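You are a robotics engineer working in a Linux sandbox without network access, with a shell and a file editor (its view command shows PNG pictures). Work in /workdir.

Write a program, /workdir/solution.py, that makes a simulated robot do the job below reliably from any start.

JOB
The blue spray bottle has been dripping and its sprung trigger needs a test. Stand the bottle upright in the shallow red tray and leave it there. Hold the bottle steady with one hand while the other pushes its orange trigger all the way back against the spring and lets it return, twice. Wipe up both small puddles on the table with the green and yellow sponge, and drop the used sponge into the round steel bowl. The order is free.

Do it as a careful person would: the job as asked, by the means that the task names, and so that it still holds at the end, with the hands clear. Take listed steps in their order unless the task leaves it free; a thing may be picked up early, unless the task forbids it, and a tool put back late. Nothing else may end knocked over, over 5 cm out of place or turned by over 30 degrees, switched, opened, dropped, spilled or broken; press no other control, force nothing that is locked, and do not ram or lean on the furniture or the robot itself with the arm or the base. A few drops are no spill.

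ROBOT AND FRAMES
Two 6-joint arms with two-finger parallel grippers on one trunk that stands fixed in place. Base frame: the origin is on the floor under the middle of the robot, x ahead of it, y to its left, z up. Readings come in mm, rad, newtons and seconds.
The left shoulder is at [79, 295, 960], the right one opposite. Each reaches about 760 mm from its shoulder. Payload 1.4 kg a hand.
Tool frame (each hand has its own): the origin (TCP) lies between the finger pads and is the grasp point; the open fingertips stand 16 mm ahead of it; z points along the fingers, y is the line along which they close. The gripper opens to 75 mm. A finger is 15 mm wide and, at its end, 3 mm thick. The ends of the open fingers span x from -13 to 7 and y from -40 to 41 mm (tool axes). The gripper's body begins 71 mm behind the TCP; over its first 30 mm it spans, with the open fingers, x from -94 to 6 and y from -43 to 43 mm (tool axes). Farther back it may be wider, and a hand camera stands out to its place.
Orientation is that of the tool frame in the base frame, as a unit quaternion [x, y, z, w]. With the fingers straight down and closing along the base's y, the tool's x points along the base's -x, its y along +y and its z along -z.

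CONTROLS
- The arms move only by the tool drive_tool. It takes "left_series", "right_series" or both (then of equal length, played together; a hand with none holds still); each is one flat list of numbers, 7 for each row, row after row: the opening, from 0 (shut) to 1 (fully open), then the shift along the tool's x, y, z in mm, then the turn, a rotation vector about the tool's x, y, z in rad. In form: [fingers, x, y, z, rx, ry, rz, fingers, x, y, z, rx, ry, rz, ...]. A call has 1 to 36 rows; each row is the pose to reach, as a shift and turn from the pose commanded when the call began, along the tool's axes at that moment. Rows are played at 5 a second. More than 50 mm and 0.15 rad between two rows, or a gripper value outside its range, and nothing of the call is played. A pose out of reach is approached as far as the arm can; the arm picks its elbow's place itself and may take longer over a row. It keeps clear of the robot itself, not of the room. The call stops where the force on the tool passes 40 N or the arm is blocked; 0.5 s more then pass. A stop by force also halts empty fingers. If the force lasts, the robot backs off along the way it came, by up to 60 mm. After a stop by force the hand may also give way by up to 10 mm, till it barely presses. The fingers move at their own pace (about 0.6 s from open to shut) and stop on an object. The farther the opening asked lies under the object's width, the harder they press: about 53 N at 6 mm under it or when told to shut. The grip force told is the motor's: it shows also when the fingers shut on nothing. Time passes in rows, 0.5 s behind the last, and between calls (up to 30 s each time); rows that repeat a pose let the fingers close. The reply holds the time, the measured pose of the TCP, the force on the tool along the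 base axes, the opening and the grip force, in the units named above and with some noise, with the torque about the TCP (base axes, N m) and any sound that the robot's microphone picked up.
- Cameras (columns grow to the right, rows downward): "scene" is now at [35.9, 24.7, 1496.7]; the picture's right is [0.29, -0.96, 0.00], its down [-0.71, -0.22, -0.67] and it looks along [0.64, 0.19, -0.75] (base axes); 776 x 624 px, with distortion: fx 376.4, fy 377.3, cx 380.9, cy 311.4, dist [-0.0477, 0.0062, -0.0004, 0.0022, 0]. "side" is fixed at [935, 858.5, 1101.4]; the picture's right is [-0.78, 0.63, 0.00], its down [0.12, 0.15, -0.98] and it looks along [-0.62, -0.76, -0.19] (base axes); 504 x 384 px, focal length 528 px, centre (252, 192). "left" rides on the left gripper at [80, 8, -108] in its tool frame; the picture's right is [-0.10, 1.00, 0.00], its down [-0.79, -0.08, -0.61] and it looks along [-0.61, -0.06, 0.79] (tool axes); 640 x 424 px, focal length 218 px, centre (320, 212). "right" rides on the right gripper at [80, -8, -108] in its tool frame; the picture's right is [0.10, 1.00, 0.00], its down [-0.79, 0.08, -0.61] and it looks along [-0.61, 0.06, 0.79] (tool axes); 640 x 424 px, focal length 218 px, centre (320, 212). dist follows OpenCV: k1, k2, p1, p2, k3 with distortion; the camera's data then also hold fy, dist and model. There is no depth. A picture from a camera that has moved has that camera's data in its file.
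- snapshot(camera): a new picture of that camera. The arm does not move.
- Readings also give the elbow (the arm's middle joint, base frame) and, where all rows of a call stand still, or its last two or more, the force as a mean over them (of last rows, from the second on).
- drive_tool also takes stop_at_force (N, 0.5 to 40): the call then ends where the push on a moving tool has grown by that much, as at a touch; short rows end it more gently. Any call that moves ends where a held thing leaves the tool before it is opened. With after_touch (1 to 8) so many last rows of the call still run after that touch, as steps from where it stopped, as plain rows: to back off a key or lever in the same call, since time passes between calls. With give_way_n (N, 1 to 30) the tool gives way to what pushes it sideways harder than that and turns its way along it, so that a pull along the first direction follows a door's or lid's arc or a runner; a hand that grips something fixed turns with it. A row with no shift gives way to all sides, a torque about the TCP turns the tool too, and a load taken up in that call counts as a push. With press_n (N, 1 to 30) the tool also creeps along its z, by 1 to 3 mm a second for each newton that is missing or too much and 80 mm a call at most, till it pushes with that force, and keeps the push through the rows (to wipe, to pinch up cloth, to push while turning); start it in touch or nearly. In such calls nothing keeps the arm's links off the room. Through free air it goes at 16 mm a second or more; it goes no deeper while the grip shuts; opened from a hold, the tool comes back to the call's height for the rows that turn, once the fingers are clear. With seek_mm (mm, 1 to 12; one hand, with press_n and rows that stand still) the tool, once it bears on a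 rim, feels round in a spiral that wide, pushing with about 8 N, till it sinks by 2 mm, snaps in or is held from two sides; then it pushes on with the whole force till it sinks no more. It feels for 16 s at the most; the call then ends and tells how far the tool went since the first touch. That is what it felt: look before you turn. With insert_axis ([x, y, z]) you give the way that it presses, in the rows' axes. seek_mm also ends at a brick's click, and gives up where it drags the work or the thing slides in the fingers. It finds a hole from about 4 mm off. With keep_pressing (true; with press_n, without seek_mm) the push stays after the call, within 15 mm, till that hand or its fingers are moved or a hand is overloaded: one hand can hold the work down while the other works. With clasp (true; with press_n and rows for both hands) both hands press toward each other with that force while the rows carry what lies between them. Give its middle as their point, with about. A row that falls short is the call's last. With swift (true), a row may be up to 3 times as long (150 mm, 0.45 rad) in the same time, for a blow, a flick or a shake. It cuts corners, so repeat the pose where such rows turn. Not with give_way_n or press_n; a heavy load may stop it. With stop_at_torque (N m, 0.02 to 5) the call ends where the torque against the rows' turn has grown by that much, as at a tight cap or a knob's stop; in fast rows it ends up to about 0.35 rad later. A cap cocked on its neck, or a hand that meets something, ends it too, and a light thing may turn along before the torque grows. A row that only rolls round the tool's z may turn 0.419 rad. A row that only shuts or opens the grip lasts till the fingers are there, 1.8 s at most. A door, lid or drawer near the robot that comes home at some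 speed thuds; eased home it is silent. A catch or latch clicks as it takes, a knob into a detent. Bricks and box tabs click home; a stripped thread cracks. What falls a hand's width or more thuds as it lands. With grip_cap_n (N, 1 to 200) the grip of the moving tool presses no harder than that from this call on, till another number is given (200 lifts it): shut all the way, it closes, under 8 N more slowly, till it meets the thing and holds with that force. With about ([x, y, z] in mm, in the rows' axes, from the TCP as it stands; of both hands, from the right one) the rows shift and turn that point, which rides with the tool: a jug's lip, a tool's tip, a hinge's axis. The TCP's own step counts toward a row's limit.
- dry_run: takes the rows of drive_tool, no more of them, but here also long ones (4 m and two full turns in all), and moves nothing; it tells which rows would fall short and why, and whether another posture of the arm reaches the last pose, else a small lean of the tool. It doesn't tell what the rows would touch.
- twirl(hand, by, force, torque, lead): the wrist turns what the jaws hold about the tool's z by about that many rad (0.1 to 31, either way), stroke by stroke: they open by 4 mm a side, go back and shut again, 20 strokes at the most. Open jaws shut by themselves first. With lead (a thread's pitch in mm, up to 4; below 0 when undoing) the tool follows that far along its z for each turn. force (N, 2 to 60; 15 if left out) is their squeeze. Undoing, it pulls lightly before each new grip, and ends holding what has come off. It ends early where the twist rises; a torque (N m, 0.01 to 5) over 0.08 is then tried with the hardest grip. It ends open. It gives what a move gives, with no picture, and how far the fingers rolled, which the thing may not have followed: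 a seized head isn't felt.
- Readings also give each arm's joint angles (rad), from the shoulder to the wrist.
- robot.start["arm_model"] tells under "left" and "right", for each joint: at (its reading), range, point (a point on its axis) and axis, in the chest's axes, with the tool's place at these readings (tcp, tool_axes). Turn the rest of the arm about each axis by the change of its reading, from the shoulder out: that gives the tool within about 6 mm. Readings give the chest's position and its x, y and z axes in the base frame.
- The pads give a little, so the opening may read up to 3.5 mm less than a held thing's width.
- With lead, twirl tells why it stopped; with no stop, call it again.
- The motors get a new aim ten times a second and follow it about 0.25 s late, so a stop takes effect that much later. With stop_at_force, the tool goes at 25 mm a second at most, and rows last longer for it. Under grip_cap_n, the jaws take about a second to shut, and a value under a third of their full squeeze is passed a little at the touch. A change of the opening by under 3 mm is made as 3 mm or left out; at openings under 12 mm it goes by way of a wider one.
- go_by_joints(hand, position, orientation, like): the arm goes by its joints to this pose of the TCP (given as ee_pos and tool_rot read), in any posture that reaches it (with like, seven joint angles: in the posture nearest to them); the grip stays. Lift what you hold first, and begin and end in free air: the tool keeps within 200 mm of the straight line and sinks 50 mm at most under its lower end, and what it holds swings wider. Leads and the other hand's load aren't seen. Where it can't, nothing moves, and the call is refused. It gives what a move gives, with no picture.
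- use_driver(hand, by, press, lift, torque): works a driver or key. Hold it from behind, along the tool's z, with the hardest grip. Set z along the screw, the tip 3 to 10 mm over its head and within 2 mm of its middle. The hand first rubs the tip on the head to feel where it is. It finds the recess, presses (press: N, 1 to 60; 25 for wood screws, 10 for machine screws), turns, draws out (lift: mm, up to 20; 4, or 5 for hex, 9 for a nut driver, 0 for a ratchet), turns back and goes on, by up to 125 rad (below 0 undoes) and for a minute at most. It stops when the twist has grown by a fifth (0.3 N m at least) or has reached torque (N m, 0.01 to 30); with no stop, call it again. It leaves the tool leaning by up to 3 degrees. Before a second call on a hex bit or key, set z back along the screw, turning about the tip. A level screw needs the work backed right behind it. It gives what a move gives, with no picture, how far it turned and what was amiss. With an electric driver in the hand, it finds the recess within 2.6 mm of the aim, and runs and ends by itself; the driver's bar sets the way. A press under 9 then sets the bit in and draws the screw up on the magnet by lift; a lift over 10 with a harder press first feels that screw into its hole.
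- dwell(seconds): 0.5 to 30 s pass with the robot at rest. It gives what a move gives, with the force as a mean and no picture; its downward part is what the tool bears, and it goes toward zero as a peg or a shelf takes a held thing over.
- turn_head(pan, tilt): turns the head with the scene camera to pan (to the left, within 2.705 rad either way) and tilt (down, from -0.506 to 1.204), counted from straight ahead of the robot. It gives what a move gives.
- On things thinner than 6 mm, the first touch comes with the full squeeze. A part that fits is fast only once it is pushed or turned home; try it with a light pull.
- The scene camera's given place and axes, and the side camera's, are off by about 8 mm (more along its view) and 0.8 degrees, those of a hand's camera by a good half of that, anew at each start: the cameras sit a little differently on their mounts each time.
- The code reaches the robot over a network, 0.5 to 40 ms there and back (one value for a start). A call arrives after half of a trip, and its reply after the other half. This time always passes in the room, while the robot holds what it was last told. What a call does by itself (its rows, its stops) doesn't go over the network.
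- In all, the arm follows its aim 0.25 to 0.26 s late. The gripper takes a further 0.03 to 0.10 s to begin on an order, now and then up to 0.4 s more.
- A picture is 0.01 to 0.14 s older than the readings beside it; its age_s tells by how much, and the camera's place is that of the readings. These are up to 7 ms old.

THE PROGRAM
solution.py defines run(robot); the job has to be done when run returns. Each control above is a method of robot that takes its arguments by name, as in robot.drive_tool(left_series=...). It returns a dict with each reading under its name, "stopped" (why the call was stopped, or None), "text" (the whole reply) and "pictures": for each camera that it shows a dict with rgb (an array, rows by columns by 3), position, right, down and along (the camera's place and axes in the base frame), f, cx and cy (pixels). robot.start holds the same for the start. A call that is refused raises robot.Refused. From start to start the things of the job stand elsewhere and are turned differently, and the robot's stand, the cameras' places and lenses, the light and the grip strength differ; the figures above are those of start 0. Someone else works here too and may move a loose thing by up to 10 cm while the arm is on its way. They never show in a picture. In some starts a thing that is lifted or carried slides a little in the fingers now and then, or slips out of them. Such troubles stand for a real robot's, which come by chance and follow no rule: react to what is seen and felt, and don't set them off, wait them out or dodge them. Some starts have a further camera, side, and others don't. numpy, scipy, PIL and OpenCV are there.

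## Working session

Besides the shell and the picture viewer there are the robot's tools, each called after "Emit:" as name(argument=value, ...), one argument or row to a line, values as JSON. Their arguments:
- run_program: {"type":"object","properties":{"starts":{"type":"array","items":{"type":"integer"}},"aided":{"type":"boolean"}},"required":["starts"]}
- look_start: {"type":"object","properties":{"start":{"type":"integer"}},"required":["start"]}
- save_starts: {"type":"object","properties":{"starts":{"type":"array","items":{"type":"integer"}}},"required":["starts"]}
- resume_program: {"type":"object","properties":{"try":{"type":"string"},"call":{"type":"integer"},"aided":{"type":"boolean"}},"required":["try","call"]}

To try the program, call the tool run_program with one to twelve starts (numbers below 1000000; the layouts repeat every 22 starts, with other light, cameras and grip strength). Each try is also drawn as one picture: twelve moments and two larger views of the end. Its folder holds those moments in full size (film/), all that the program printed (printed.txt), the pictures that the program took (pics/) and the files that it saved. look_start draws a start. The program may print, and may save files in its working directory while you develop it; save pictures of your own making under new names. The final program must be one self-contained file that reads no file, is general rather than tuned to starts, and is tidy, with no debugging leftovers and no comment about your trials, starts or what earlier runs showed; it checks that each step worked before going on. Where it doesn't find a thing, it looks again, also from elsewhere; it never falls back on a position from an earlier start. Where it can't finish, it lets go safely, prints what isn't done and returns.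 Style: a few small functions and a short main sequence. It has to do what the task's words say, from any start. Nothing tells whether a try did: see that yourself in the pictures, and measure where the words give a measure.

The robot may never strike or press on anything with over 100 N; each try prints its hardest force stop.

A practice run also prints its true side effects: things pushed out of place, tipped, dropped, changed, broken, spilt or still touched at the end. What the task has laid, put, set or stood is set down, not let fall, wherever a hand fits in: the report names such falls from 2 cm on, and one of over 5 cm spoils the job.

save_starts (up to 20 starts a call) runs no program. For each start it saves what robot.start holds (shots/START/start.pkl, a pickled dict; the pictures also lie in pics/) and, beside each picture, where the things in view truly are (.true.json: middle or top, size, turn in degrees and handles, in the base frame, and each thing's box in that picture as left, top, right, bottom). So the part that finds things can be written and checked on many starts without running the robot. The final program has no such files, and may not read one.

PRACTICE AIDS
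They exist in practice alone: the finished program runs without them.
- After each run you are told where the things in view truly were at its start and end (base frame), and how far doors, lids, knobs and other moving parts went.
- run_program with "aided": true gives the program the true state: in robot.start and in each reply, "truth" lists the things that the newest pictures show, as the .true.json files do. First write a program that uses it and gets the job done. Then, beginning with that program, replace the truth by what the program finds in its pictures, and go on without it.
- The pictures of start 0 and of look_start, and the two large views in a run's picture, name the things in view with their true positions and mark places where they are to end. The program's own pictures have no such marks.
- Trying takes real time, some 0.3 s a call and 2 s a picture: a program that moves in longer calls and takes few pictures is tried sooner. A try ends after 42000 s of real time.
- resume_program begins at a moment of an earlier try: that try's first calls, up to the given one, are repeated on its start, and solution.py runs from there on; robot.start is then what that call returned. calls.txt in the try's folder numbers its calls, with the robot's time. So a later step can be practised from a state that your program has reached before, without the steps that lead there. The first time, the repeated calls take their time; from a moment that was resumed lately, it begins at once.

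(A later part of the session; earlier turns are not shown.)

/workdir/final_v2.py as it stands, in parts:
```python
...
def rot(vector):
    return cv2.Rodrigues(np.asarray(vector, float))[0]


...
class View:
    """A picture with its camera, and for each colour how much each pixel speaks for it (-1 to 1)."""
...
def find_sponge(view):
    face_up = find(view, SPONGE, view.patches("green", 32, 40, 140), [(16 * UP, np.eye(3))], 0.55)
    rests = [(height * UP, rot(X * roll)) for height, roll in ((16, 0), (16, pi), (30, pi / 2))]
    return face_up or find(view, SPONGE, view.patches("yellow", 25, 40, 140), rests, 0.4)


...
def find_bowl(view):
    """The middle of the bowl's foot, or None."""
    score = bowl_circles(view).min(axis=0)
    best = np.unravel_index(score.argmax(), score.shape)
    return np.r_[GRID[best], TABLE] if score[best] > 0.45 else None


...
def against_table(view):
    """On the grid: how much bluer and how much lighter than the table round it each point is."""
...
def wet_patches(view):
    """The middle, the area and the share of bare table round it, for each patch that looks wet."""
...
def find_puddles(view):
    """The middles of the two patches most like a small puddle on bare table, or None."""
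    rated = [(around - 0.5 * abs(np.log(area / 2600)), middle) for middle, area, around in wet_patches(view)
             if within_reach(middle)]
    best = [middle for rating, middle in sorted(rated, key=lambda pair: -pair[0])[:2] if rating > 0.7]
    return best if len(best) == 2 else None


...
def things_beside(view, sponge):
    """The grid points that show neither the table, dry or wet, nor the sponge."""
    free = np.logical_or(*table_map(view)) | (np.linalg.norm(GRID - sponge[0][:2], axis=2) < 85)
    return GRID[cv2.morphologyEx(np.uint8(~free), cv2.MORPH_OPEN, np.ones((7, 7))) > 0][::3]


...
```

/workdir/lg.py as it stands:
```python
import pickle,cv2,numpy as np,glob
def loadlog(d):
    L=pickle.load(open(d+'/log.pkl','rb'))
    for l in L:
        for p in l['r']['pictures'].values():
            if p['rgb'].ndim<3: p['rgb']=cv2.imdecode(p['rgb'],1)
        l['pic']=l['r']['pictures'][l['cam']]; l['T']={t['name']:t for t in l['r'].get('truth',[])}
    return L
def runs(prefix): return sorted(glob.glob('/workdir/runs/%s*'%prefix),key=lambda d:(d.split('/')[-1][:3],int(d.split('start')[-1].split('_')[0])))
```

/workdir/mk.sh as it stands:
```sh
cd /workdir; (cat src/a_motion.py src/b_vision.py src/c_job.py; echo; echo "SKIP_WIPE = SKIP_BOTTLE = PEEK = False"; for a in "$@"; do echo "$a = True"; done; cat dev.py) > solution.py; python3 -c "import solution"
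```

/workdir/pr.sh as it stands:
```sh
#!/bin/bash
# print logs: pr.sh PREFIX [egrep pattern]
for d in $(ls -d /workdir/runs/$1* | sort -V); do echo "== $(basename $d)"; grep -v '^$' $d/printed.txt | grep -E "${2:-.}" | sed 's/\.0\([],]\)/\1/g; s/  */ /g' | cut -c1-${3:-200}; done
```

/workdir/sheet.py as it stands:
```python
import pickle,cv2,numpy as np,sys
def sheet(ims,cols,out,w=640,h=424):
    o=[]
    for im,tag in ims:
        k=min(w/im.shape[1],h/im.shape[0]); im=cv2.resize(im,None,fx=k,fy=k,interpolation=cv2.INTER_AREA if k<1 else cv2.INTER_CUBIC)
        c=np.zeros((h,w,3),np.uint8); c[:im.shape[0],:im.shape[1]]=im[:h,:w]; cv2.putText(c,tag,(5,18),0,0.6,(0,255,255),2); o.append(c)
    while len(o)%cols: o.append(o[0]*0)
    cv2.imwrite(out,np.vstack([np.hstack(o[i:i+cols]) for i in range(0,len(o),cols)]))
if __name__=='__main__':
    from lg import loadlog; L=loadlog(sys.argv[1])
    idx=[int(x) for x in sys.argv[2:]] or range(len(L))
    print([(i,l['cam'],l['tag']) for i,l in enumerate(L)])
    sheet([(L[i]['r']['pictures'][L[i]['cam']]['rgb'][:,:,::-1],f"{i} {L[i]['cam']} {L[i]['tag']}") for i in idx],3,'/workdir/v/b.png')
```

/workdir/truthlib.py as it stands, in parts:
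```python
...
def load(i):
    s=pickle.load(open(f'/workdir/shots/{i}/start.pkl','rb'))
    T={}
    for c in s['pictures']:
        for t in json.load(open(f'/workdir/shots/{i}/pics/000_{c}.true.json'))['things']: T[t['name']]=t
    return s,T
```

View /workdir/runs/040_start3027/film.png

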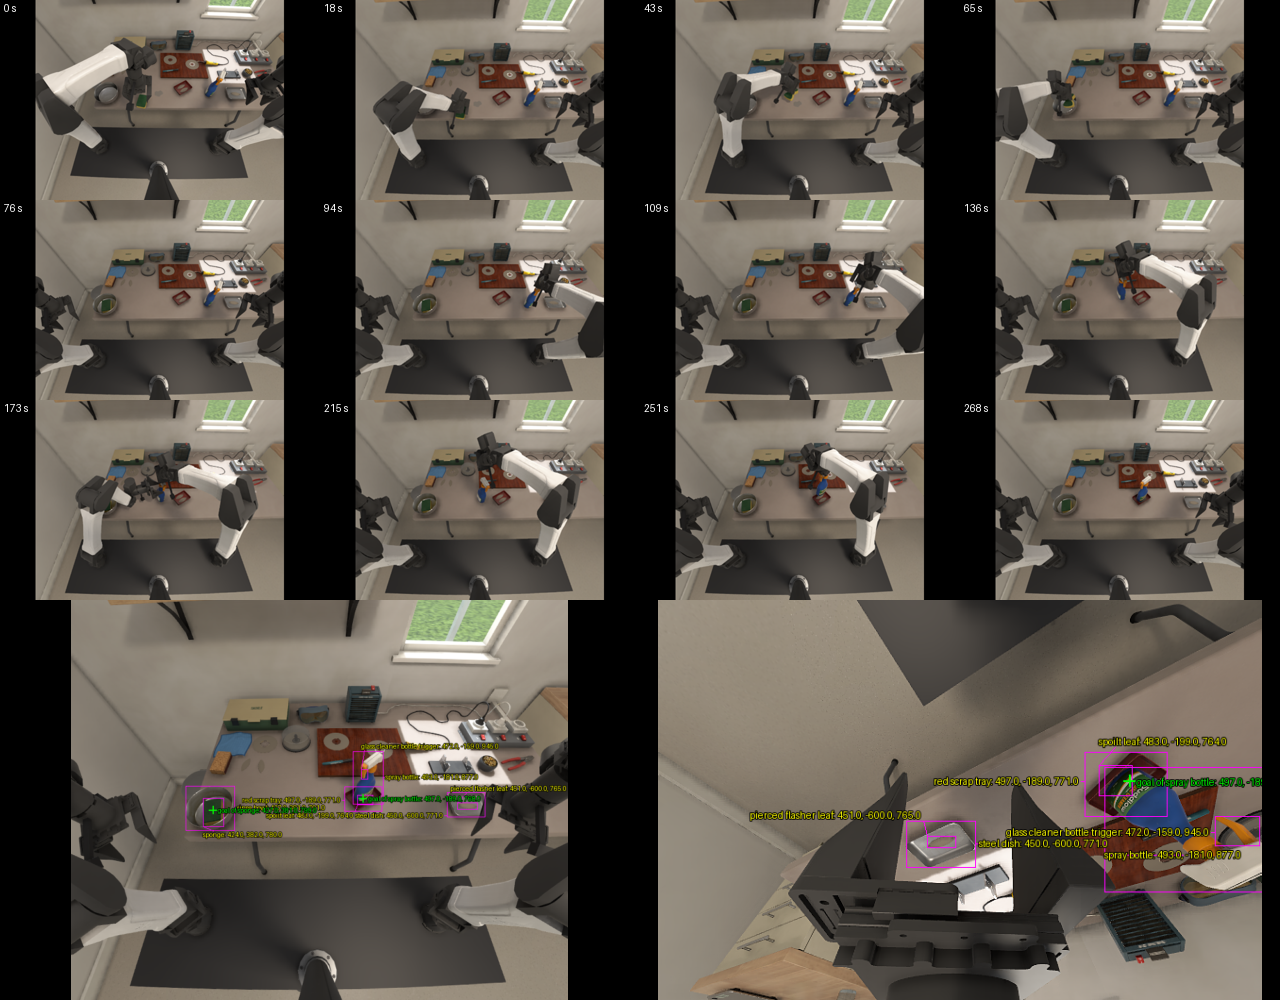

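```bash
cd /workdir && ls runs/040_start3027 runs/040_start3027/pics | head -80; cut -c1-150 runs/040_start3027/calls.txt | sed -n 60,200p | awk '{print}' | head -150
```

```text
runs/040_start3027:
calls.txt
film
film.png
pics
printed.txt
solution.py

runs/040_start3027/pics:
000_left.json
000_left.png
000_right.json
000_right.png
000_scene.json
000_scene.png
000_side.json
000_side.png
002_scene.json
002_scene.png
005_left.json
005_left.png
006_right.json
006_right.png
007_scene.json
007_scene.png
009_left.json
009_left.png
014_left.json
014_left.png
059_scene.json
059_scene.png
063_scene.json
063_scene.png
069_scene.json
069_scene.png
070_scene.json
070_scene.png
072_right.json
072_right.png
078_right.json
078_right.png
087_right.json
087_right.png
094_right.json
094_right.png
101_scene.json
101_scene.png
103_right.json
103_right.png
110_right.json
110_right.png
120_right.json
120_right.png
127_right.json
127_right.png
128_right.json
128_right.png
130_right.json
130_right.png
132_right.json
132_right.png
135_right.json
135_right.png
137_right.json
137_right.png
139_right.json
139_right.png
141_right.json
141_right.png
144_right.json
144_right.png
154_left.json
154_left.png
159_left.json
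159_left.png
165_left.json
165_left.png
176_left.json
176_left.png
179_left.json
60 81.1 s drive_tool
61 81.1 s snapshot
62 82.8 s drive_tool
63 83.5 s drive_tool
64 84.3 s drive_tool
65 85.0 s drive_tool
66 85.0 s snapshot
67 86.3 s drive_tool
68 87.1 s drive_tool
69 87.8 s drive_tool
70 88.5 s drive_tool
71 89.3 s drive_tool
72 90.0 s drive_tool
73 91.5 s drive_tool
74 91.5 s snapshot
75 92.8 s drive_tool
76 93.5 s drive_tool
77 94.2 s drive_tool
78 95.0 s drive_tool
79 95.7 s drive_tool
80 95.7 s snapshot
81 96.7 s drive_tool
82 98.2 s drive_tool
83 99.2 s drive_tool
84 100.3 s drive_tool
85 102.8 s drive_tool
86 102.9 s snapshot
87 107.3 s drive_tool
88 107.4 s snapshot
89 109.0 s drive_tool
90 109.8 s drive_tool
91 110.5 s drive_tool
92 111.2 s drive_tool
93 112.0 s drive_tool
94 112.0 s snapshot
95 113.3 s drive_tool
96 114.0 s drive_tool
97 114.7 s drive_tool
98 115.5 s drive_tool
99 116.2 s drive_tool
100 116.9 s drive_tool
101 117.7 s drive_tool
102 119.2 s drive_tool
103 119.2 s snapshot
104 120.4 s drive_tool
105 121.1 s drive_tool
106 121.9 s drive_tool
107 122.6 s drive_tool
108 123.3 s drive_tool
109 123.3 s snapshot
110 123.8 s snapshot
111 125.6 s drive_tool
112 125.6 s snapshot
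113 127.4 s drive_tool
114 127.4 s snapshot
115 129.1 s drive_tool
116 129.1 s snapshot
117 130.9 s drive_tool
118 130.9 s snapshot
119 132.7 s drive_tool
120 132.7 s snapshot
121 134.4 s drive_tool
122 134.4 s snapshot
123 136.2 s drive_tool
124 136.2 s snapshot
125 137.3 s drive_tool
126 138.1 s drive_tool
127 138.9 s drive_tool
128 139.6 s drive_tool
129 140.3 s drive_tool
130 141.1 s drive_tool
131 141.8 s drive_tool
132 145.9 s drive_tool
133 145.9 s snapshot
134 148.1 s drive_tool
135 148.8 s drive_tool
136 149.6 s drive_tool
137 150.3 s drive_tool
138 150.3 s snapshot
139 151.9 s drive_tool
140 152.6 s drive_tool
141 153.4 s drive_tool
142 154.1 s drive_tool
143 154.1 s snapshot
144 155.8 s drive_tool
145 156.7 s drive_tool
146 157.4 s drive_tool
147 158.1 s drive_tool
148 160.3 s drive_tool
149 161.6 s drive_tool
150 162.7 s drive_tool
151 164.1 s drive_tool
152 164.8 s drive_tool
153 164.8 s snapshot
154 167.2 s drive_tool
155 168.0 s drive_tool
156 168.0 s snapshot
157 169.7 s drive_tool
158 170.4 s drive_tool
159 171.1 s drive_tool
160 171.2 s snapshot
161 173.0 s drive_tool
162 173.7 s drive_tool
163 174.4 s drive_tool
164 176.6 s drive_tool
165 177.9 s drive_tool
166 179.0 s drive_tool
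167 180.4 s drive_tool
168 184.7 s drive_tool
169 186.2 s drive_tool
170 187.2 s drive_tool
171 188.3 s drive_tool
172 192.1 s drive_tool
173 192.1 s snapshot
174 197.3 s drive_tool
175 197.3 s snapshot
176 199.1 s drive_tool
177 199.8 s drive_tool
178 199.8 s snapshot
179 201.3 s drive_tool
180 202.1 s drive_tool
181 202.8 s drive_tool
182 203.5 s drive_tool
183 204.2 s drive_tool
184 205.0 s drive_tool
185 205.7 s drive_tool
186 206.4 s drive_tool
187 208.2 s drive_tool
188 208.2 s snapshot
189 209.6 s drive_tool
190 210.5 s drive_tool
191 211.2 s drive_tool
192 211.9 s drive_tool
193 212.7 s drive_tool
194 213.4 s drive_tool
195 213.4 s snapshot
196 214.6 s drive_tool
197 216.2 s drive_tool
198 217.1 s drive_tool
199 218.2 s drive_tool
200 221.6 s drive_tool
```

```bash
cd /workdir && ls runs/040_start3027/pics | grep png | tr '\n' ' '; cat pics.py
```

```text
000_left.png 000_right.png 000_scene.png 000_side.png 002_scene.png 005_left.png 006_right.png 007_scene.png 009_left.png 014_left.png 059_scene.png 063_scene.png 069_scene.png 070_scene.png 072_right.png 078_right.png 087_right.png 094_right.png 101_scene.png 103_right.png 110_right.png 120_right.png 127_right.png 128_right.png 130_right.png 132_right.png 135_right.png 137_right.png 139_right.png 141_right.png 144_right.png 154_left.png 159_left.png 165_left.png 176_left.png 179_left.png 183_left.png 198_scene.png 200_right.png 203_right.png 214_right.png 221_right.png 228_scene.png 230_right.png 233_right.png 244_right.png 252_right.png 253_right.png 255_right.png 259_right.png 261_right.png 263_right.png 264_scene.png 267_scene.png 277_scene.png 282_scene.png import sys,cv2,numpy as np,glob
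from sheet import sheet
r=sys.argv[1]; ims=[]
for n in sys.argv[2:]:
    f=glob.glob('runs/%s/pics/%03d_*.png'%(r,int(n)))[0]; im=cv2.imread(f)
    if 'scene' in f: im=im[170:430,220:612]
    ims.append((np.uint8(255*(im/255.)**0.7),f.split('/')[-1]))
sheet(ims,3,'v/b.png',530,352)
```

```bash
cd /workdir && python3 pics.py 040_start3027 87 94 101 120 127 128 214 221 228
```

```text
(no output)
```

View /workdir/v/b.png

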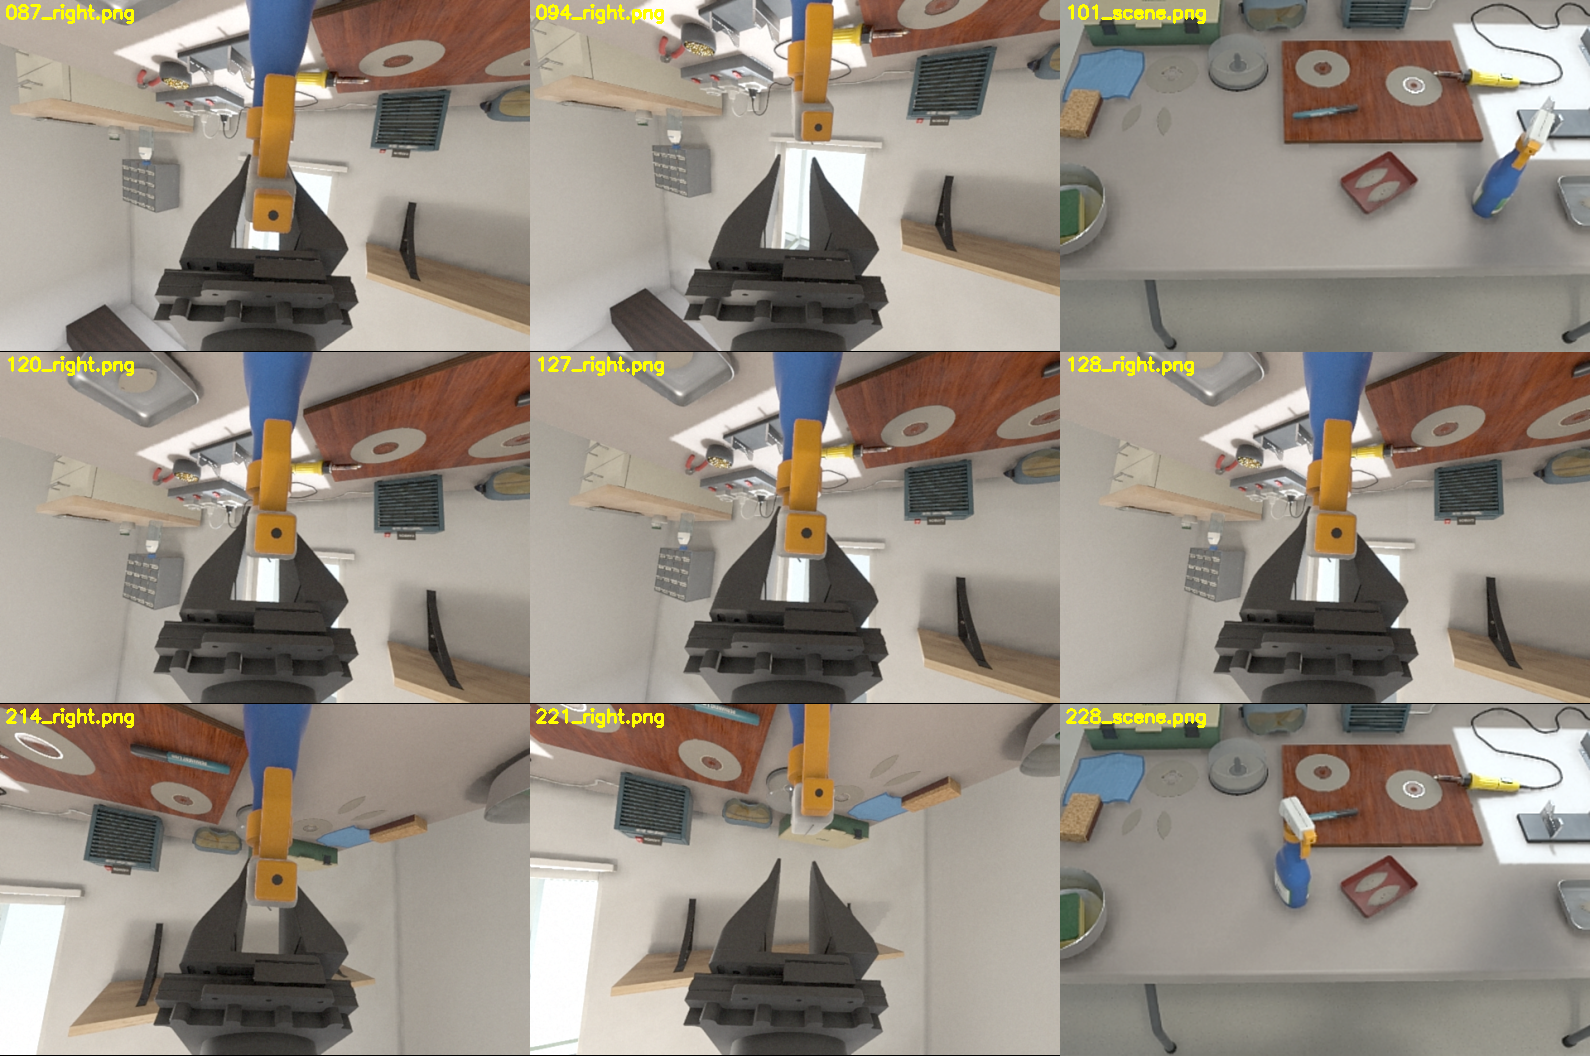

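```bash
cd /workdir && cat > ends.py <<'E'
import sys,cv2,numpy as np,glob
from sheet import sheet
ims=[]
for d in sorted(glob.glob('runs/%s*'%sys.argv[1])):
    fs=sorted(glob.glob(d+'/pics/*_scene.png'))
    for f in (fs[2],fs[-1]):
        im=cv2.imread(f)[205:385,170:590]
        ims.append((np.uint8(255*(im/255.)**0.8),d[-4:]+' '+f.split('/')[-1][:3]))
sheet(ims,4,'v/b.png',490,210)
E
python3 ends.py 040_
```

```text
(no output)
```

View /workdir/v/b.png

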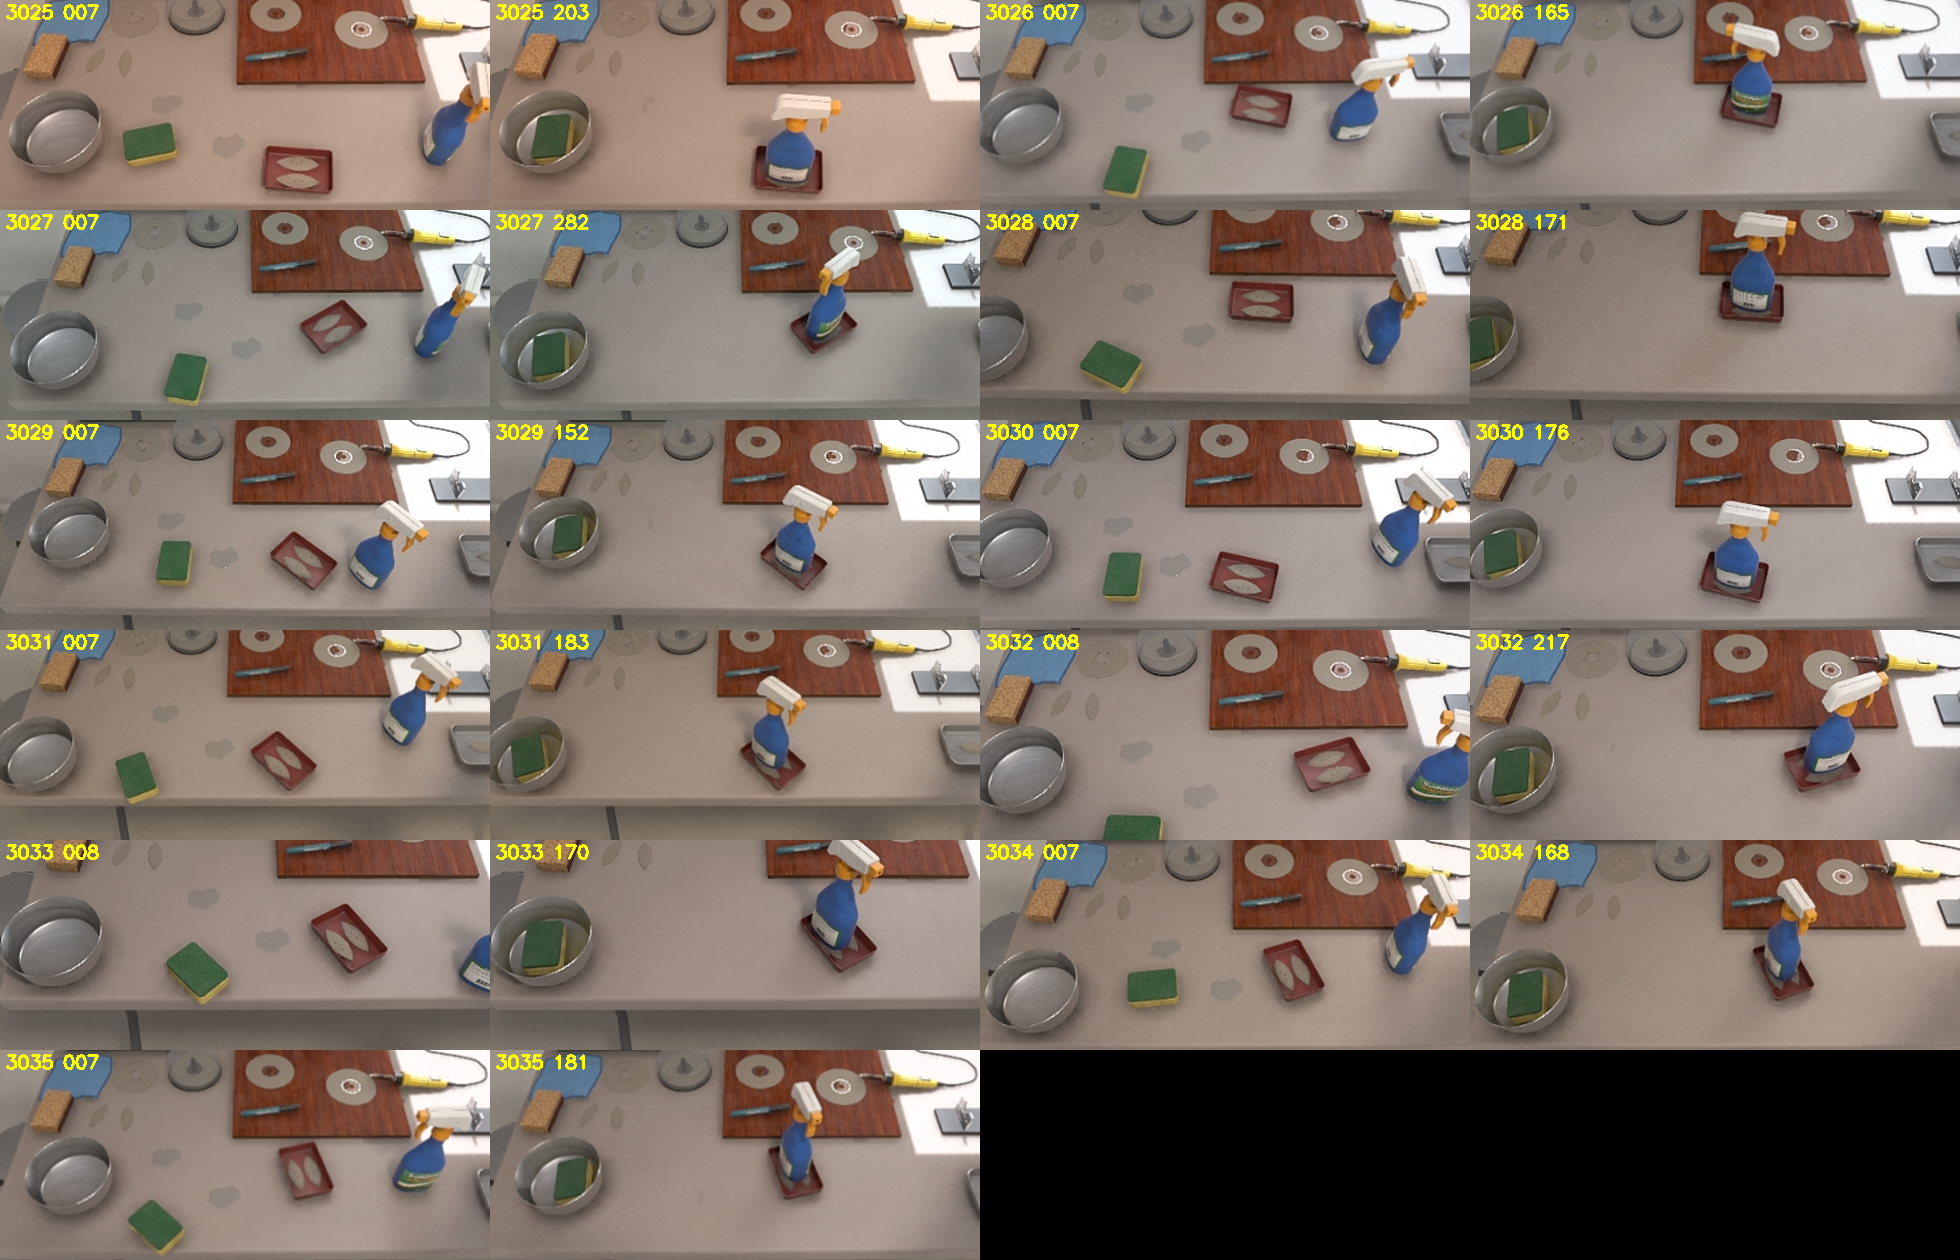

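```bash
cd /workdir && cat t51.py | head -60; cat runs/040_start3025/pics/007_scene.json | head -c 700
```

```text
import re,sys,numpy as np
from lg import runs
np.set_printoptions(precision=0,suppress=True,linewidth=200)
def arrs(l): return [np.array([float(x) for x in re.split(r'[ ,]+',a.strip())]) for a in re.findall(r'array\(\[([^\]]*)\]',l)]
for r in sum([runs(a) for a in sys.argv[1:]],[]):
    L=[l for l in open(r+'/printed.txt').read().splitlines() if re.match(r'c\d+ p\d+ t\d+ (wet|strokes|wiped|left|take)',l)]
    wet=None;o=[];S=[]
    for l in L:
        if ' wet ' in l: wet=arrs(l); k=0; S=[]
        if ' take ' in l: o.append('L'+l.split()[5])
        if ' strokes ' in l: w,a,c=[float(x) for x in l.split()[4:7]]; S.append((wet[k],w,a,c)); k+=1
        if ' wiped ' in l: v=np.array(re.search(r'\[([^\]]*)\]',l)[1].split(),float); o.append('(%d,%d,%d|%d,%d)'%(w,a,c,v[0],v[1]))
        if ' left ' in l:
            wet=arrs(l); k=0
            for p in wet:
                q,w,a,c=min(S,key=lambda s:np.linalg.norm(s[0]-p)); u=np.radians(w); o.append('REST'+str(np.array([[np.cos(u),np.sin(u)],[-np.sin(u),np.cos(u)]])@(p-q)[:2]))
            S=[]
    print(r[-9:],' '.join(o))
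{"position": [29.4, 0.0, 1484.0], "right": [0.0006, -1.0, 0.0], "down": [-0.841, -0.0005, -0.541], "along": [0.541, 0.0003, -0.841], "f": 369.9, "cx": 380.9, "cy": 311.4, "fy": 370.7, "dist": [-0.0477, 0.0062, -0.0004, 0.0022, 0], "model": "radial", "age_s": 0.046}
```

```bash
cd /workdir && cat > rests.py <<'E'
import sys,cv2,numpy as np,glob,json
import final_v2 as S
from sheet import sheet
def view(f):
    p=json.load(open(f[:-4]+'.json')); p['rgb']=cv2.imread(f)[...,::-1]; return S.View(p)
ims=[]
for a in sys.argv[1:]:
  for d in sorted(glob.glob('runs/%s*'%a)):
    fs=sorted(glob.glob(d+'/pics/*_scene.png'))
    v0=view(fs[2]); P=S.find_puddles(v0)
    if P is None: print(d,'no puddles'); continue
    v1=view(fs[-1])
    t0,s0=S.against_table(v0); t1,s1=S.against_table(v1)
    out=[]; row=[]
    for p in sorted(P,key=lambda p:-p[1]):
        i,j=int((p[0]-220)/2),int((p[1]+640)/2); sl=np.s_[i-28:i+28,j-28:j+28]
        m=(t0-0.5*s0)[sl]; m1=(t1-0.5*s1)[sl]
        core=m>0.5*np.median(m[22:34,22:34])
        out.append('%3d%% (peak %.3f of %.3f)'%(100*np.clip(m1[core],-1,1).sum()/m[core].sum(),m1[core].max(),np.median(m[22:34,22:34])))
        row+= [np.uint8(np.clip(x[::-1,::-1]*1800+40,0,255)) for x in (m,m1)]
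    print(d[5:],*out,[ (int(a),round(b,2)) for c,a,b in S.wet_patches(v1) if any(np.linalg.norm(c-p)<60 for p in P)])
    ims.append((cv2.cvtColor(np.hstack(row),cv2.COLOR_GRAY2BGR),d[-4:]))
sheet(ims,4,'v/b.png',448,112)
E
python3 rests.py 040_ 035_
```

```text
040_start3025   3% (peak 0.049 of 0.102)   0% (peak 0.080 of 0.100) []
040_start3026   1% (peak 0.006 of 0.115)  -2% (peak 0.005 of 0.106) []
040_start3027   0% (peak 0.007 of 0.122)   0% (peak 0.006 of 0.119) []
040_start3028   1% (peak 0.013 of 0.127)   7% (peak 0.163 of 0.117) []
040_start3029   3% (peak 0.061 of 0.118)  -1% (peak 0.011 of 0.120) []
040_start3030   0% (peak 0.006 of 0.116)   0% (peak 0.004 of 0.113) []
040_start3031   0% (peak 0.007 of 0.115)   0% (peak 0.010 of 0.106) []
040_start3032   1% (peak 0.023 of 0.112)   0% (peak 0.008 of 0.101) []
040_start3033   0% (peak 0.007 of 0.123)   0% (peak 0.003 of 0.115) []
040_start3034   0% (peak 0.008 of 0.117)  -2% (peak 0.009 of 0.113) []
040_start3035   1% (peak 0.012 of 0.123)   2% (peak 0.028 of 0.117) []
035_start3014   0% (peak 0.012 of 0.119)  -1% (peak 0.009 of 0.123) []
035_start3015   5% (peak 0.034 of 0.116)  -1% (peak 0.010 of 0.124) []
035_start3016   1% (peak 0.009 of 0.124)   0% (peak 0.008 of 0.122) []
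035_start3017   0% (peak 0.006 of 0.117)   0% (peak 0.004 of 0.104) []
035_start3018  -1% (peak 0.006 of 0.118)   0% (peak 0.008 of 0.108) []
035_start3019   0% (peak 0.017 of 0.125)   0% (peak 0.012 of 0.109) []
035_start3020   0% (peak 0.005 of 0.113)   0% (peak 0.003 of 0.103) []
035_start3021   1% (peak 0.021 of 0.118)  12% (peak 0.079 of 0.111) []
035_start3022   1% (peak 0.018 of 0.120)   0% (peak 0.011 of 0.116) []
035_start3023   0% (peak 0.010 of 0.118)   0% (peak 0.009 of 0.105) []
035_start3024   0% (peak 0.021 of 0.111)  -1% (peak 0.010 of 0.105) []
```

View /workdir/v/b.png

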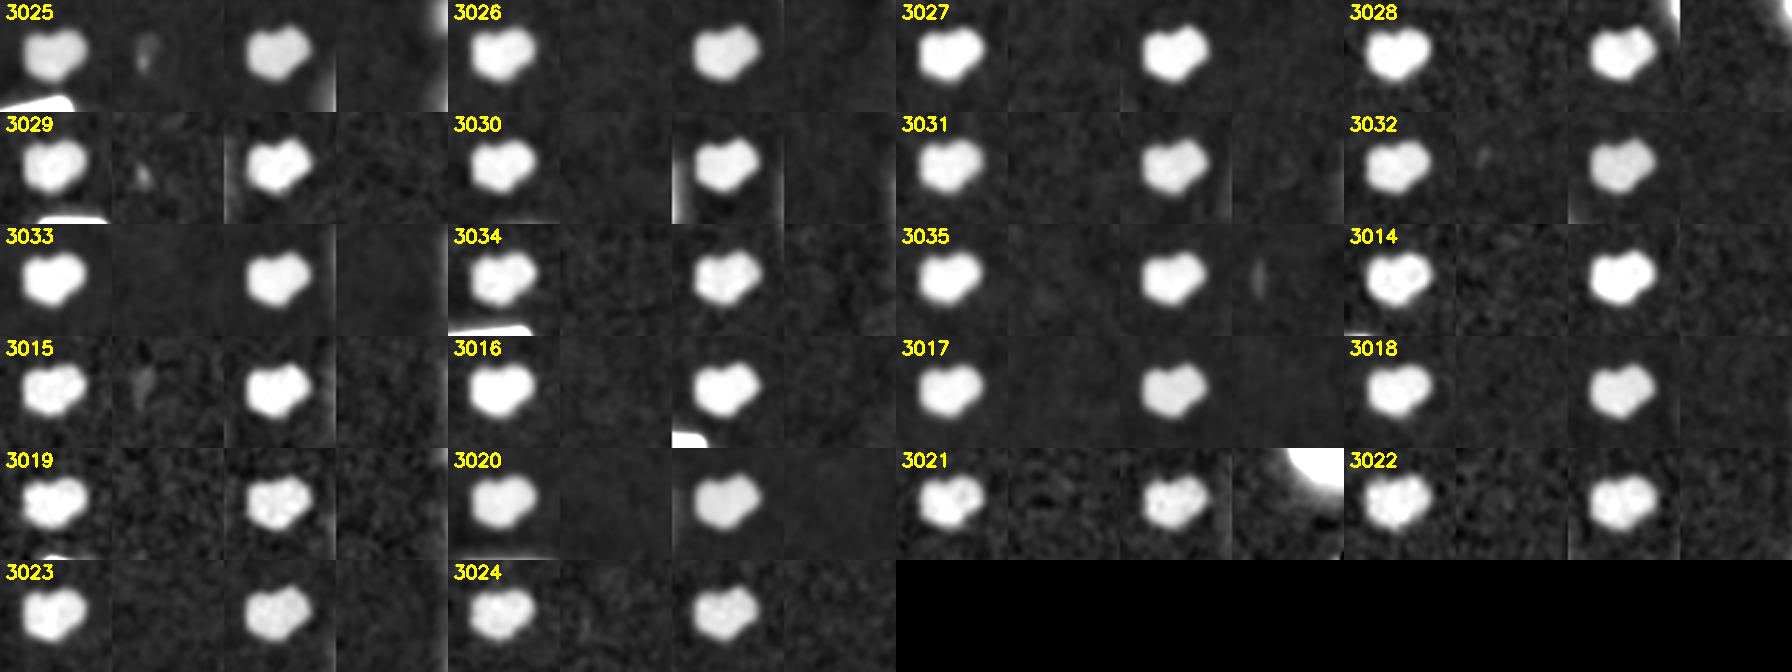

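```bash
cd /workdir && cat > t55.py <<'E'
import sys,cv2,numpy as np,glob,json
import final_v2 as S
np.set_printoptions(precision=0,suppress=True)
def view(f):
    p=json.load(open(f[:-4]+'.json')); p['rgb']=cv2.imread(f)[...,::-1]; return S.View(p)
for a in sys.argv[1:]:
  for d in sorted(glob.glob('runs/%s*'%a)):
    fs=sorted(glob.glob(d+'/pics/*_scene.png'))
    v=view(fs[2]); P=S.find_puddles(v); b=S.find_bowl(v); sp=S.find_sponge(v); things=S.things_beside(v,sp)
    o=[]
    for p in sorted(P,key=lambda p:-p[1]):
        way=np.arctan2(p[1]-295,p[0]-79)
        q=(things-p[:2])@S.rot(S.UP*way)[:2,:2]; q=q[(q[:,0]>-60)&(q[:,0]<45)]
        o.append('%s way %d left %d right %d'%(p[:2],np.degrees(way),q[q[:,1]>0,1].min(initial=300),q[q[:,1]<0,1].max(initial=-300)))
    print(d[-4:],*o)
E
python3 t55.py 040_ 035_
```

```text
3025 [544. 165.] way -15 left 94 right -208 [446.  35.] way -35 left 283 right -49
3026 [553. 198.] way -11 left 134 right -184 [454.  66.] way -31 left 286 right -126
3027 [559. 133.] way -18 left 115 right -235 [460.   0.] way -37 left 288 right -118
3028 [595. 181.] way -12 left 236 right -161 [493.  53.] way -30 left 290 right -23
3029 [560. 177.] way -13 left 93 right -228 [459.  49.] way -32 left 251 right -71
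3030 [541. 234.] way -7 left 101 right -201 [444. 105.] way -27 left 239 right -50
3031 [609. 193.] way -10 left 241 right -202 [508.  60.] way -28 left 284 right -44
3032 [502. 180.] way -15 left 75 right -286 [403.  50.] way -37 left 284 right -135
3033 [642.  82.] way -20 left 112 right -193 [544. -46.] way -36 left 280 right -33
3034 [537. 132.] way -19 left 119 right -188 [435.   1.] way -39 left 292 right -55
3035 [539. 173.] way -14 left 55 right -217 [442.  46.] way -34 left 209 right -114
3014 [592. 240.] way -6 left 123 right -140 [492. 109.] way -24 left 260 right -76
3015 [547. 174.] way -14 left 98 right -201 [449.  44.] way -34 left 282 right -44
3016 [543. 178.] way -14 left 192 right -200 [442.  47.] way -34 left 284 right -102
3017 [545. 223.] way -8 left 129 right -223 [445.  94.] way -28 left 283 right -69
3018 [547. 234.] way -7 left 167 right -215 [448. 104.] way -27 left 300 right -56
3019 [550. 185.] way -13 left 69 right -210 [448.  55.] way -33 left 218 right -48
3020 [510. 136.] way -20 left 114 right -243 [409.   4.] way -41 left 286 right -75
3021 [597. 137.] way -16 left 112 right -201 [498.   7.] way -34 left 282 right -41
3022 [561. 182.] way -13 left 138 right -223 [459.  49.] way -32 left 293 right -59
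3023 [549. 192.] way -12 left 108 right -217 [447.  60.] way -32 left 288 right -55
3024 [535. 189.] way -13 left 136 right -228 [436.  60.] way -33 left 282 right -71
```

```bash
cd /workdir; bash mk.sh SKIP_BOTTLE
```

```text
(no output)
```

Emit:
run_program(
  starts=[3025,3029,3035,3015,3032],
  aided=true,
)

```text
start 3025: the program ran to its end; ended at 75 s after 56 calls; force stops 0; side effects: none; picture: runs/041_start3025/film.png
truly, at the start (base frame, mm): spray bottle middle [434.0, -348.0, 872.0], turned -13.0 degrees; red scrap tray middle [391.0, -81.0, 771.0], turned 85.0 degrees; glass cleaner bottle trigger middle [404.0, -341.0, 940.0], turned to -0.0 degrees (shut 0.0, open 20.0); sponge middle [445.0, 199.0, 776.0]; rinse bowl middle [459.0, 372.0, 791.0], turned -92.0 degrees; steel dish middle [450.0, -550.0, 771.0], turned -90.0 degrees; pierced flasher leaf middle [451.0, -550.0, 765.0], turned -88.0 degrees; spoilt leaf middle [372.0, -80.0, 765.0], turned -82.0 degrees; spoilt leaf middle [408.0, -83.0, 765.0], turned 93.0 degrees
truly, at the end (base frame, mm): spray bottle middle [434.0, -348.0, 872.0], turned -13.0 degrees; red scrap tray middle [391.0, -81.0, 771.0], turned 85.0 degrees; glass cleaner bottle trigger middle [404.0, -341.0, 940.0], turned to -0.0 degrees (shut 0.0, open 20.0); sponge middle [458.0, 367.0, 780.0]; rinse bowl middle [459.0, 372.0, 791.0], turned -92.0 degrees; steel dish middle [450.0, -550.0, 771.0], turned -90.0 degrees; pierced flasher leaf middle [451.0, -550.0, 765.0], turned -88.0 degrees
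truly, parts that move: glass cleaner bottle trigger turns from 0 (shut) to 20 (open) degrees: -0 at the start, -0 to -0 on the way, -0 at the end

start 3029: the program ran to its end; ended at 80 s after 61 calls; force stops 0; side effects: none; picture: runs/041_start3029/film.png
truly, at the start (base frame, mm): spray bottle middle [403.0, -262.0, 872.0], turned 37.0 degrees; red scrap tray middle [438.0, -123.0, 771.0], turned 48.0 degrees; glass cleaner bottle trigger middle [379.0, -280.0, 940.0], turned to -0.0 degrees (shut 0.0, open 20.0); sponge middle [428.0, 154.0, 776.0]; rinse bowl middle [489.0, 387.0, 791.0], turned 76.0 degrees; steel dish middle [450.0, -550.0, 771.0], turned -90.0 degrees; pierced flasher leaf middle [451.0, -550.0, 765.0], turned -88.0 degrees; spoilt leaf middle [424.0, -111.0, 765.0], turned -119.0 degrees; spoilt leaf middle [451.0, -135.0, 765.0], turned 56.0 degrees
truly, at the end (base frame, mm): spray bottle middle [403.0, -262.0, 872.0], turned 37.0 degrees; red scrap tray middle [438.0, -123.0, 771.0], turned 48.0 degrees; glass cleaner bottle trigger middle [379.0, -280.0, 940.0], turned to -0.0 degrees (shut 0.0, open 20.0); sponge middle [490.0, 379.0, 781.0]; rinse bowl middle [489.0, 387.0, 791.0], turned 76.0 degrees; steel dish middle [450.0, -550.0, 771.0], turned -90.0 degrees; pierced flasher leaf middle [451.0, -550.0, 765.0], turned -88.0 degrees
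truly, parts that move: glass cleaner bottle trigger turns from 0 (shut) to 20 (open) degrees: -0 at the start, -0 to -0 on the way, -0 at the end; left tackle box latch turns from 0 (shut) to 80 (open) degrees: -0 at the start, -0 to -0 on the way, -0 at the end

start 3035: the program ran to its end; ended at 70 s after 52 calls; force stops 0; side effects: none; picture: runs/041_start3035/film.png
truly, at the start (base frame, mm): spray bottle middle [482.0, -333.0, 872.0], turned -86.0 degrees; red scrap tray middle [506.0, -119.0, 771.0], turned 14.0 degrees; glass cleaner bottle trigger middle [480.0, -302.0, 940.0], turned to -0.0 degrees (shut 0.0, open 20.0); sponge middle [375.0, 177.0, 776.0]; rinse bowl middle [477.0, 359.0, 791.0], turned 106.0 degrees; steel dish middle [450.0, -550.0, 771.0], turned -90.0 degrees; pierced flasher leaf middle [451.0, -550.0, 765.0], turned -88.0 degrees; spoilt leaf middle [501.0, -101.0, 765.0], turned -152.0 degrees; spoilt leaf middle [510.0, -136.0, 765.0], turned 22.0 degrees
truly, at the end (base frame, mm): spray bottle middle [482.0, -333.0, 872.0], turned -86.0 degrees; red scrap tray middle [506.0, -119.0, 771.0], turned 14.0 degrees; glass cleaner bottle trigger middle [480.0, -302.0, 940.0], turned to -0.0 degrees (shut 0.0, open 20.0); sponge middle [476.0, 338.0, 784.0]; rinse bowl middle [477.0, 359.0, 791.0], turned 106.0 degrees; steel dish middle [450.0, -550.0, 771.0], turned -90.0 degrees; pierced flasher leaf middle [451.0, -550.0, 765.0], turned -88.0 degrees
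truly, parts that move: glass cleaner bottle trigger turns from 0 (shut) to 20 (open) degrees: -0 at the start, -0 to -0 on the way, -0 at the end

start 3015: the program ran to its end; ended at 104 s after 77 calls; force stops 0; side effects: none; picture: runs/041_start3015/film.png
truly, at the start (base frame, mm): spray bottle middle [453.0, -205.0, 872.0], turned -164.0 degrees; red scrap tray middle [473.0, -83.0, 771.0], turned 156.0 degrees; glass cleaner bottle trigger middle [483.0, -196.0, 940.0], turned to -0.0 degrees (shut 0.0, open 20.0); sponge middle [405.0, 180.0, 776.0]; rinse bowl middle [435.0, 344.0, 791.0], turned 175.0 degrees; steel dish middle [450.0, -550.0, 771.0], turned -90.0 degrees; pierced flasher leaf middle [451.0, -550.0, 765.0], turned -88.0 degrees; spoilt leaf middle [480.0, -67.0, 765.0], turned 164.0 degrees; spoilt leaf middle [466.0, -100.0, 765.0], turned -11.0 degrees
truly, at the end (base frame, mm): spray bottle middle [453.0, -205.0, 872.0], turned -164.0 degrees; red scrap tray middle [473.0, -83.0, 771.0], turned 156.0 degrees; glass cleaner bottle trigger middle [483.0, -196.0, 940.0], turned to -0.0 degrees (shut 0.0, open 20.0); sponge middle [434.0, 342.0, 780.0]; rinse bowl middle [435.0, 344.0, 791.0], turned 175.0 degrees; steel dish middle [450.0, -550.0, 771.0], turned -90.0 degrees; pierced flasher leaf middle [451.0, -550.0, 765.0], turned -88.0 degrees
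truly, parts that move: glass cleaner bottle trigger turns from 0 (shut) to 20 (open) degrees: -0 at the start, -0 to -0 on the way, -0 at the end

start 3032: the program ran to its end; ended at 78 s after 56 calls; force stops 0; side effects: none; picture: runs/041_start3032/film.png
truly, at the start (base frame, mm): spray bottle middle [407.0, -364.0, 872.0], turned -103.0 degrees; red scrap tray middle [460.0, -197.0, 771.0], turned 108.0 degrees; glass cleaner bottle trigger middle [414.0, -334.0, 940.0], turned to -0.0 degrees (shut 0.0, open 20.0); sponge middle [317.0, 162.0, 776.0]; rinse bowl middle [435.0, 378.0, 791.0], turned -118.0 degrees; steel dish middle [400.0, -550.0, 771.0], turned -90.0 degrees; pierced flasher leaf middle [401.0, -550.0, 765.0], turned -88.0 degrees; spoilt leaf middle [442.0, -203.0, 765.0], turned -59.0 degrees; spoilt leaf middle [476.0, -192.0, 765.0], turned 116.0 degrees; iron stand middle [595.0, -555.0, 787.0], turned -90.0 degrees; marker pen middle [616.0, -44.0, 779.0], turned -169.0 degrees
truly, at the end (base frame, mm): spray bottle middle [407.0, -364.0, 872.0], turned -103.0 degrees; red scrap tray middle [460.0, -197.0, 771.0], turned 108.0 degrees; glass cleaner bottle trigger middle [414.0, -334.0, 940.0], turned to -0.0 degrees (shut 0.0, open 20.0); sponge middle [438.0, 379.0, 780.0]; rinse bowl middle [435.0, 378.0, 791.0], turned -118.0 degrees; steel dish middle [400.0, -550.0, 771.0], turned -90.0 degrees; pierced flasher leaf middle [401.0, -550.0, 765.0], turned -88.0 degrees; spoilt leaf middle [442.0, -203.0, 765.0], turned -59.0 degrees; spoilt leaf middle [476.0, -192.0, 765.0], turned 116.0 degrees
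truly, parts that move: glass cleaner bottle trigger turns from 0 (shut) to 20 (open) degrees: -0 at the start, -0 to -0 on the way, -0 at the end; left tackle box latch turns from 0 (shut) to 80 (open) degrees: -0 at the start, -0 to -0 on the way, -0 at the end
```

```bash
cd /workdir && python3 t51.py 041_ && ./pr.sh 041_ "strokes|wiped|left|reach " 150 && python3 rests.py 041_
```

```text
start3015 L0.45 (1,0,-22|18,18) (-78,-10,0|15,61) REST[-7. 17.] (3,0,-22|19,34)
start3025 L0.45 (-94,-10,-22|10,52) (-1,0,-22|22,21)
start3029 L0.55 (31,0,0|16,23) (-92,0,0|15,48)
start3032 L0.35 (0,0,-22|18,22) (-36,0,0|18,16)
start3035 L0.45 (0,10,-22|22,18) (-49,0,0|25,31)
== 041_start3015
c9 p5 t11 reach left [2.8 4.7 2.1] [ 0.8 -0.5 -2.6] 0.78 | B [453, -205, 872] -164.0 tilt 0 z 760.0
c11 p6 t13 reach left [-0.7 -1. -2.8] [-0.3 -0.4 -0.1] 0.55 | B [453, -205, 872] -164.0 tilt 0 z 760.0
c19 p6 t22 strokes 1 0 -22 12.5
c28 p6 t39 wiped [18.3 18.9 17.9] [ 3.3 -4.6 2.2] | B [453, -205, 872] -164.0 tilt 0 z 760.0
c28 p6 t39 strokes -78 -10 0 11.1
c39 p6 t58 wiped [15.3 61. 20.8] [11.8 -4.9 1.3] | B [453, -205, 872] -164.0 tilt 0 z 760.0
c52 p8 t71 left [array([539.9, 190.6, 760. ])]
c52 p8 t71 strokes 3 0 -22 36.3
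c61 p8 t87 wiped [19.9 34.7 18. ] [ 5.4 -4. 2.9] | B [453, -205, 872] -164.0 tilt 0 z 760.0
c72 p10 t98 left []
== 041_start3025
c9 p5 t11 reach left [ 3.3 13.6 1.1] [ 1.1 0.1 -1.2] 0.65 | B [434, -348, 872] -13.0 tilt 0 z 760.0
c11 p6 t13 reach left [ 0.8 0.1 -1.8] [-0.3 0.2 0.1] 0.54 | B [434, -348, 872] -13.0 tilt 0 z 760.0
c20 p6 t24 strokes -94 -10 -22 14.1
c28 p6 t38 wiped [10.5 52.7 20.7] [11. -3.2 -0.1] | B [434, -348, 872] -13.0 tilt 0 z 760.0
c28 p6 t38 strokes -1 0 -22 5.5
c39 p6 t57 wiped [22.1 21.1 19. ] [ 3.1 -5.1 1.9] | B [434, -348, 872] -13.0 tilt 0 z 760.0
c51 p8 t69 left []
== 041_start3029
c9 p5 t10 reach left [-11.1 -8.5 8.1] [-1.4 -0.2 -0.6] 0.59 | B [403, -262, 872] 37.0 tilt 0 z 760.0
c13 p6 t13 reach left [-1.6 3.2 -1.1] [-0.1 -0. 0. ] 0.48 | B [403, -262, 872] 37.0 tilt 0 z 760.0
c21 p6 t24 strokes 31 0 0 2.6
c28 p6 t38 wiped [16.2 23.7 25.3] [ 4.6 -2.9 1.4] | B [403, -262, 872] 37.0 tilt 0 z 760.0
c28 p6 t38 strokes -92 0 0 0.0
c41 p6 t58 wiped [15.4 48.3 30.4] [10.5 -4.8 -0.4] | B [403, -262, 872] 37.0 tilt 0 z 760.0
c56 p8 t73 left []
== 041_start3032
c9 p5 t13 reach left [-0.4 3.2 1.8] [ 3.3 0. -2.7] 0.88 | B [407, -364, 872] -103.0 tilt 0 z 760.0
c11 p6 t15 reach left [ 0.2 -1.6 -1.4] [-0.4 -0.1 -0.3] 0.73 | B [407, -364, 872] -103.0 tilt 0 z 760.0
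c17 p6 t24 strokes 0 0 -22 5.5
c26 p6 t40 wiped [18.8 22.1 18.7] [ 4.1 -4.4 1.8] | B [407, -364, 872] -103.0 tilt 0 z 760.0
c26 p6 t40 strokes -36 0 0 0.0
c37 p6 t58 wiped [18.8 16.7 21.2] [ 2.9 -4.2 0.9] | B [407, -364, 872] -103.0 tilt 0 z 760.0
c51 p8 t72 left []
== 041_start3035
c9 p5 t10 reach left [ 8.8 -9.3 5.3] [-1.9 -1. 2.7] 0.66 | B [482, -333, 872] -86.0 tilt 0 z 760.0
c11 p6 t11 reach left [-2.2 2.6 -0.9] [ 0. -1. -0.4] 0.48 | B [482, -333, 872] -86.0 tilt 0 z 760.0
c17 p6 t20 strokes 0 10 -22 14.1
c25 p6 t35 wiped [22. 18.6 27.6] [ 2.4 -4.4 1.8] | B [482, -333, 872] -86.0 tilt 0 z 760.0
c25 p6 t35 strokes -49 0 0 0.0
c35 p6 t51 wiped [25.3 31.1 29.5] [ 5.3 -5.6 2.5] | B [482, -333, 872] -86.0 tilt 0 z 760.0
c47 p8 t64 left []
041_start3015   1% (peak 0.012 of 0.115)  -1% (peak 0.009 of 0.125) []
041_start3025   1% (peak 0.024 of 0.102)   0% (peak 0.076 of 0.100) []
041_start3029   3% (peak 0.037 of 0.117)   1% (peak 0.011 of 0.119) []
041_start3032   0% (peak 0.023 of 0.112)   0% (peak 0.008 of 0.101) []
041_start3035  10% (peak 0.072 of 0.124)   2% (peak 0.008 of 0.117) [(64, np.float64(0.86))]
```

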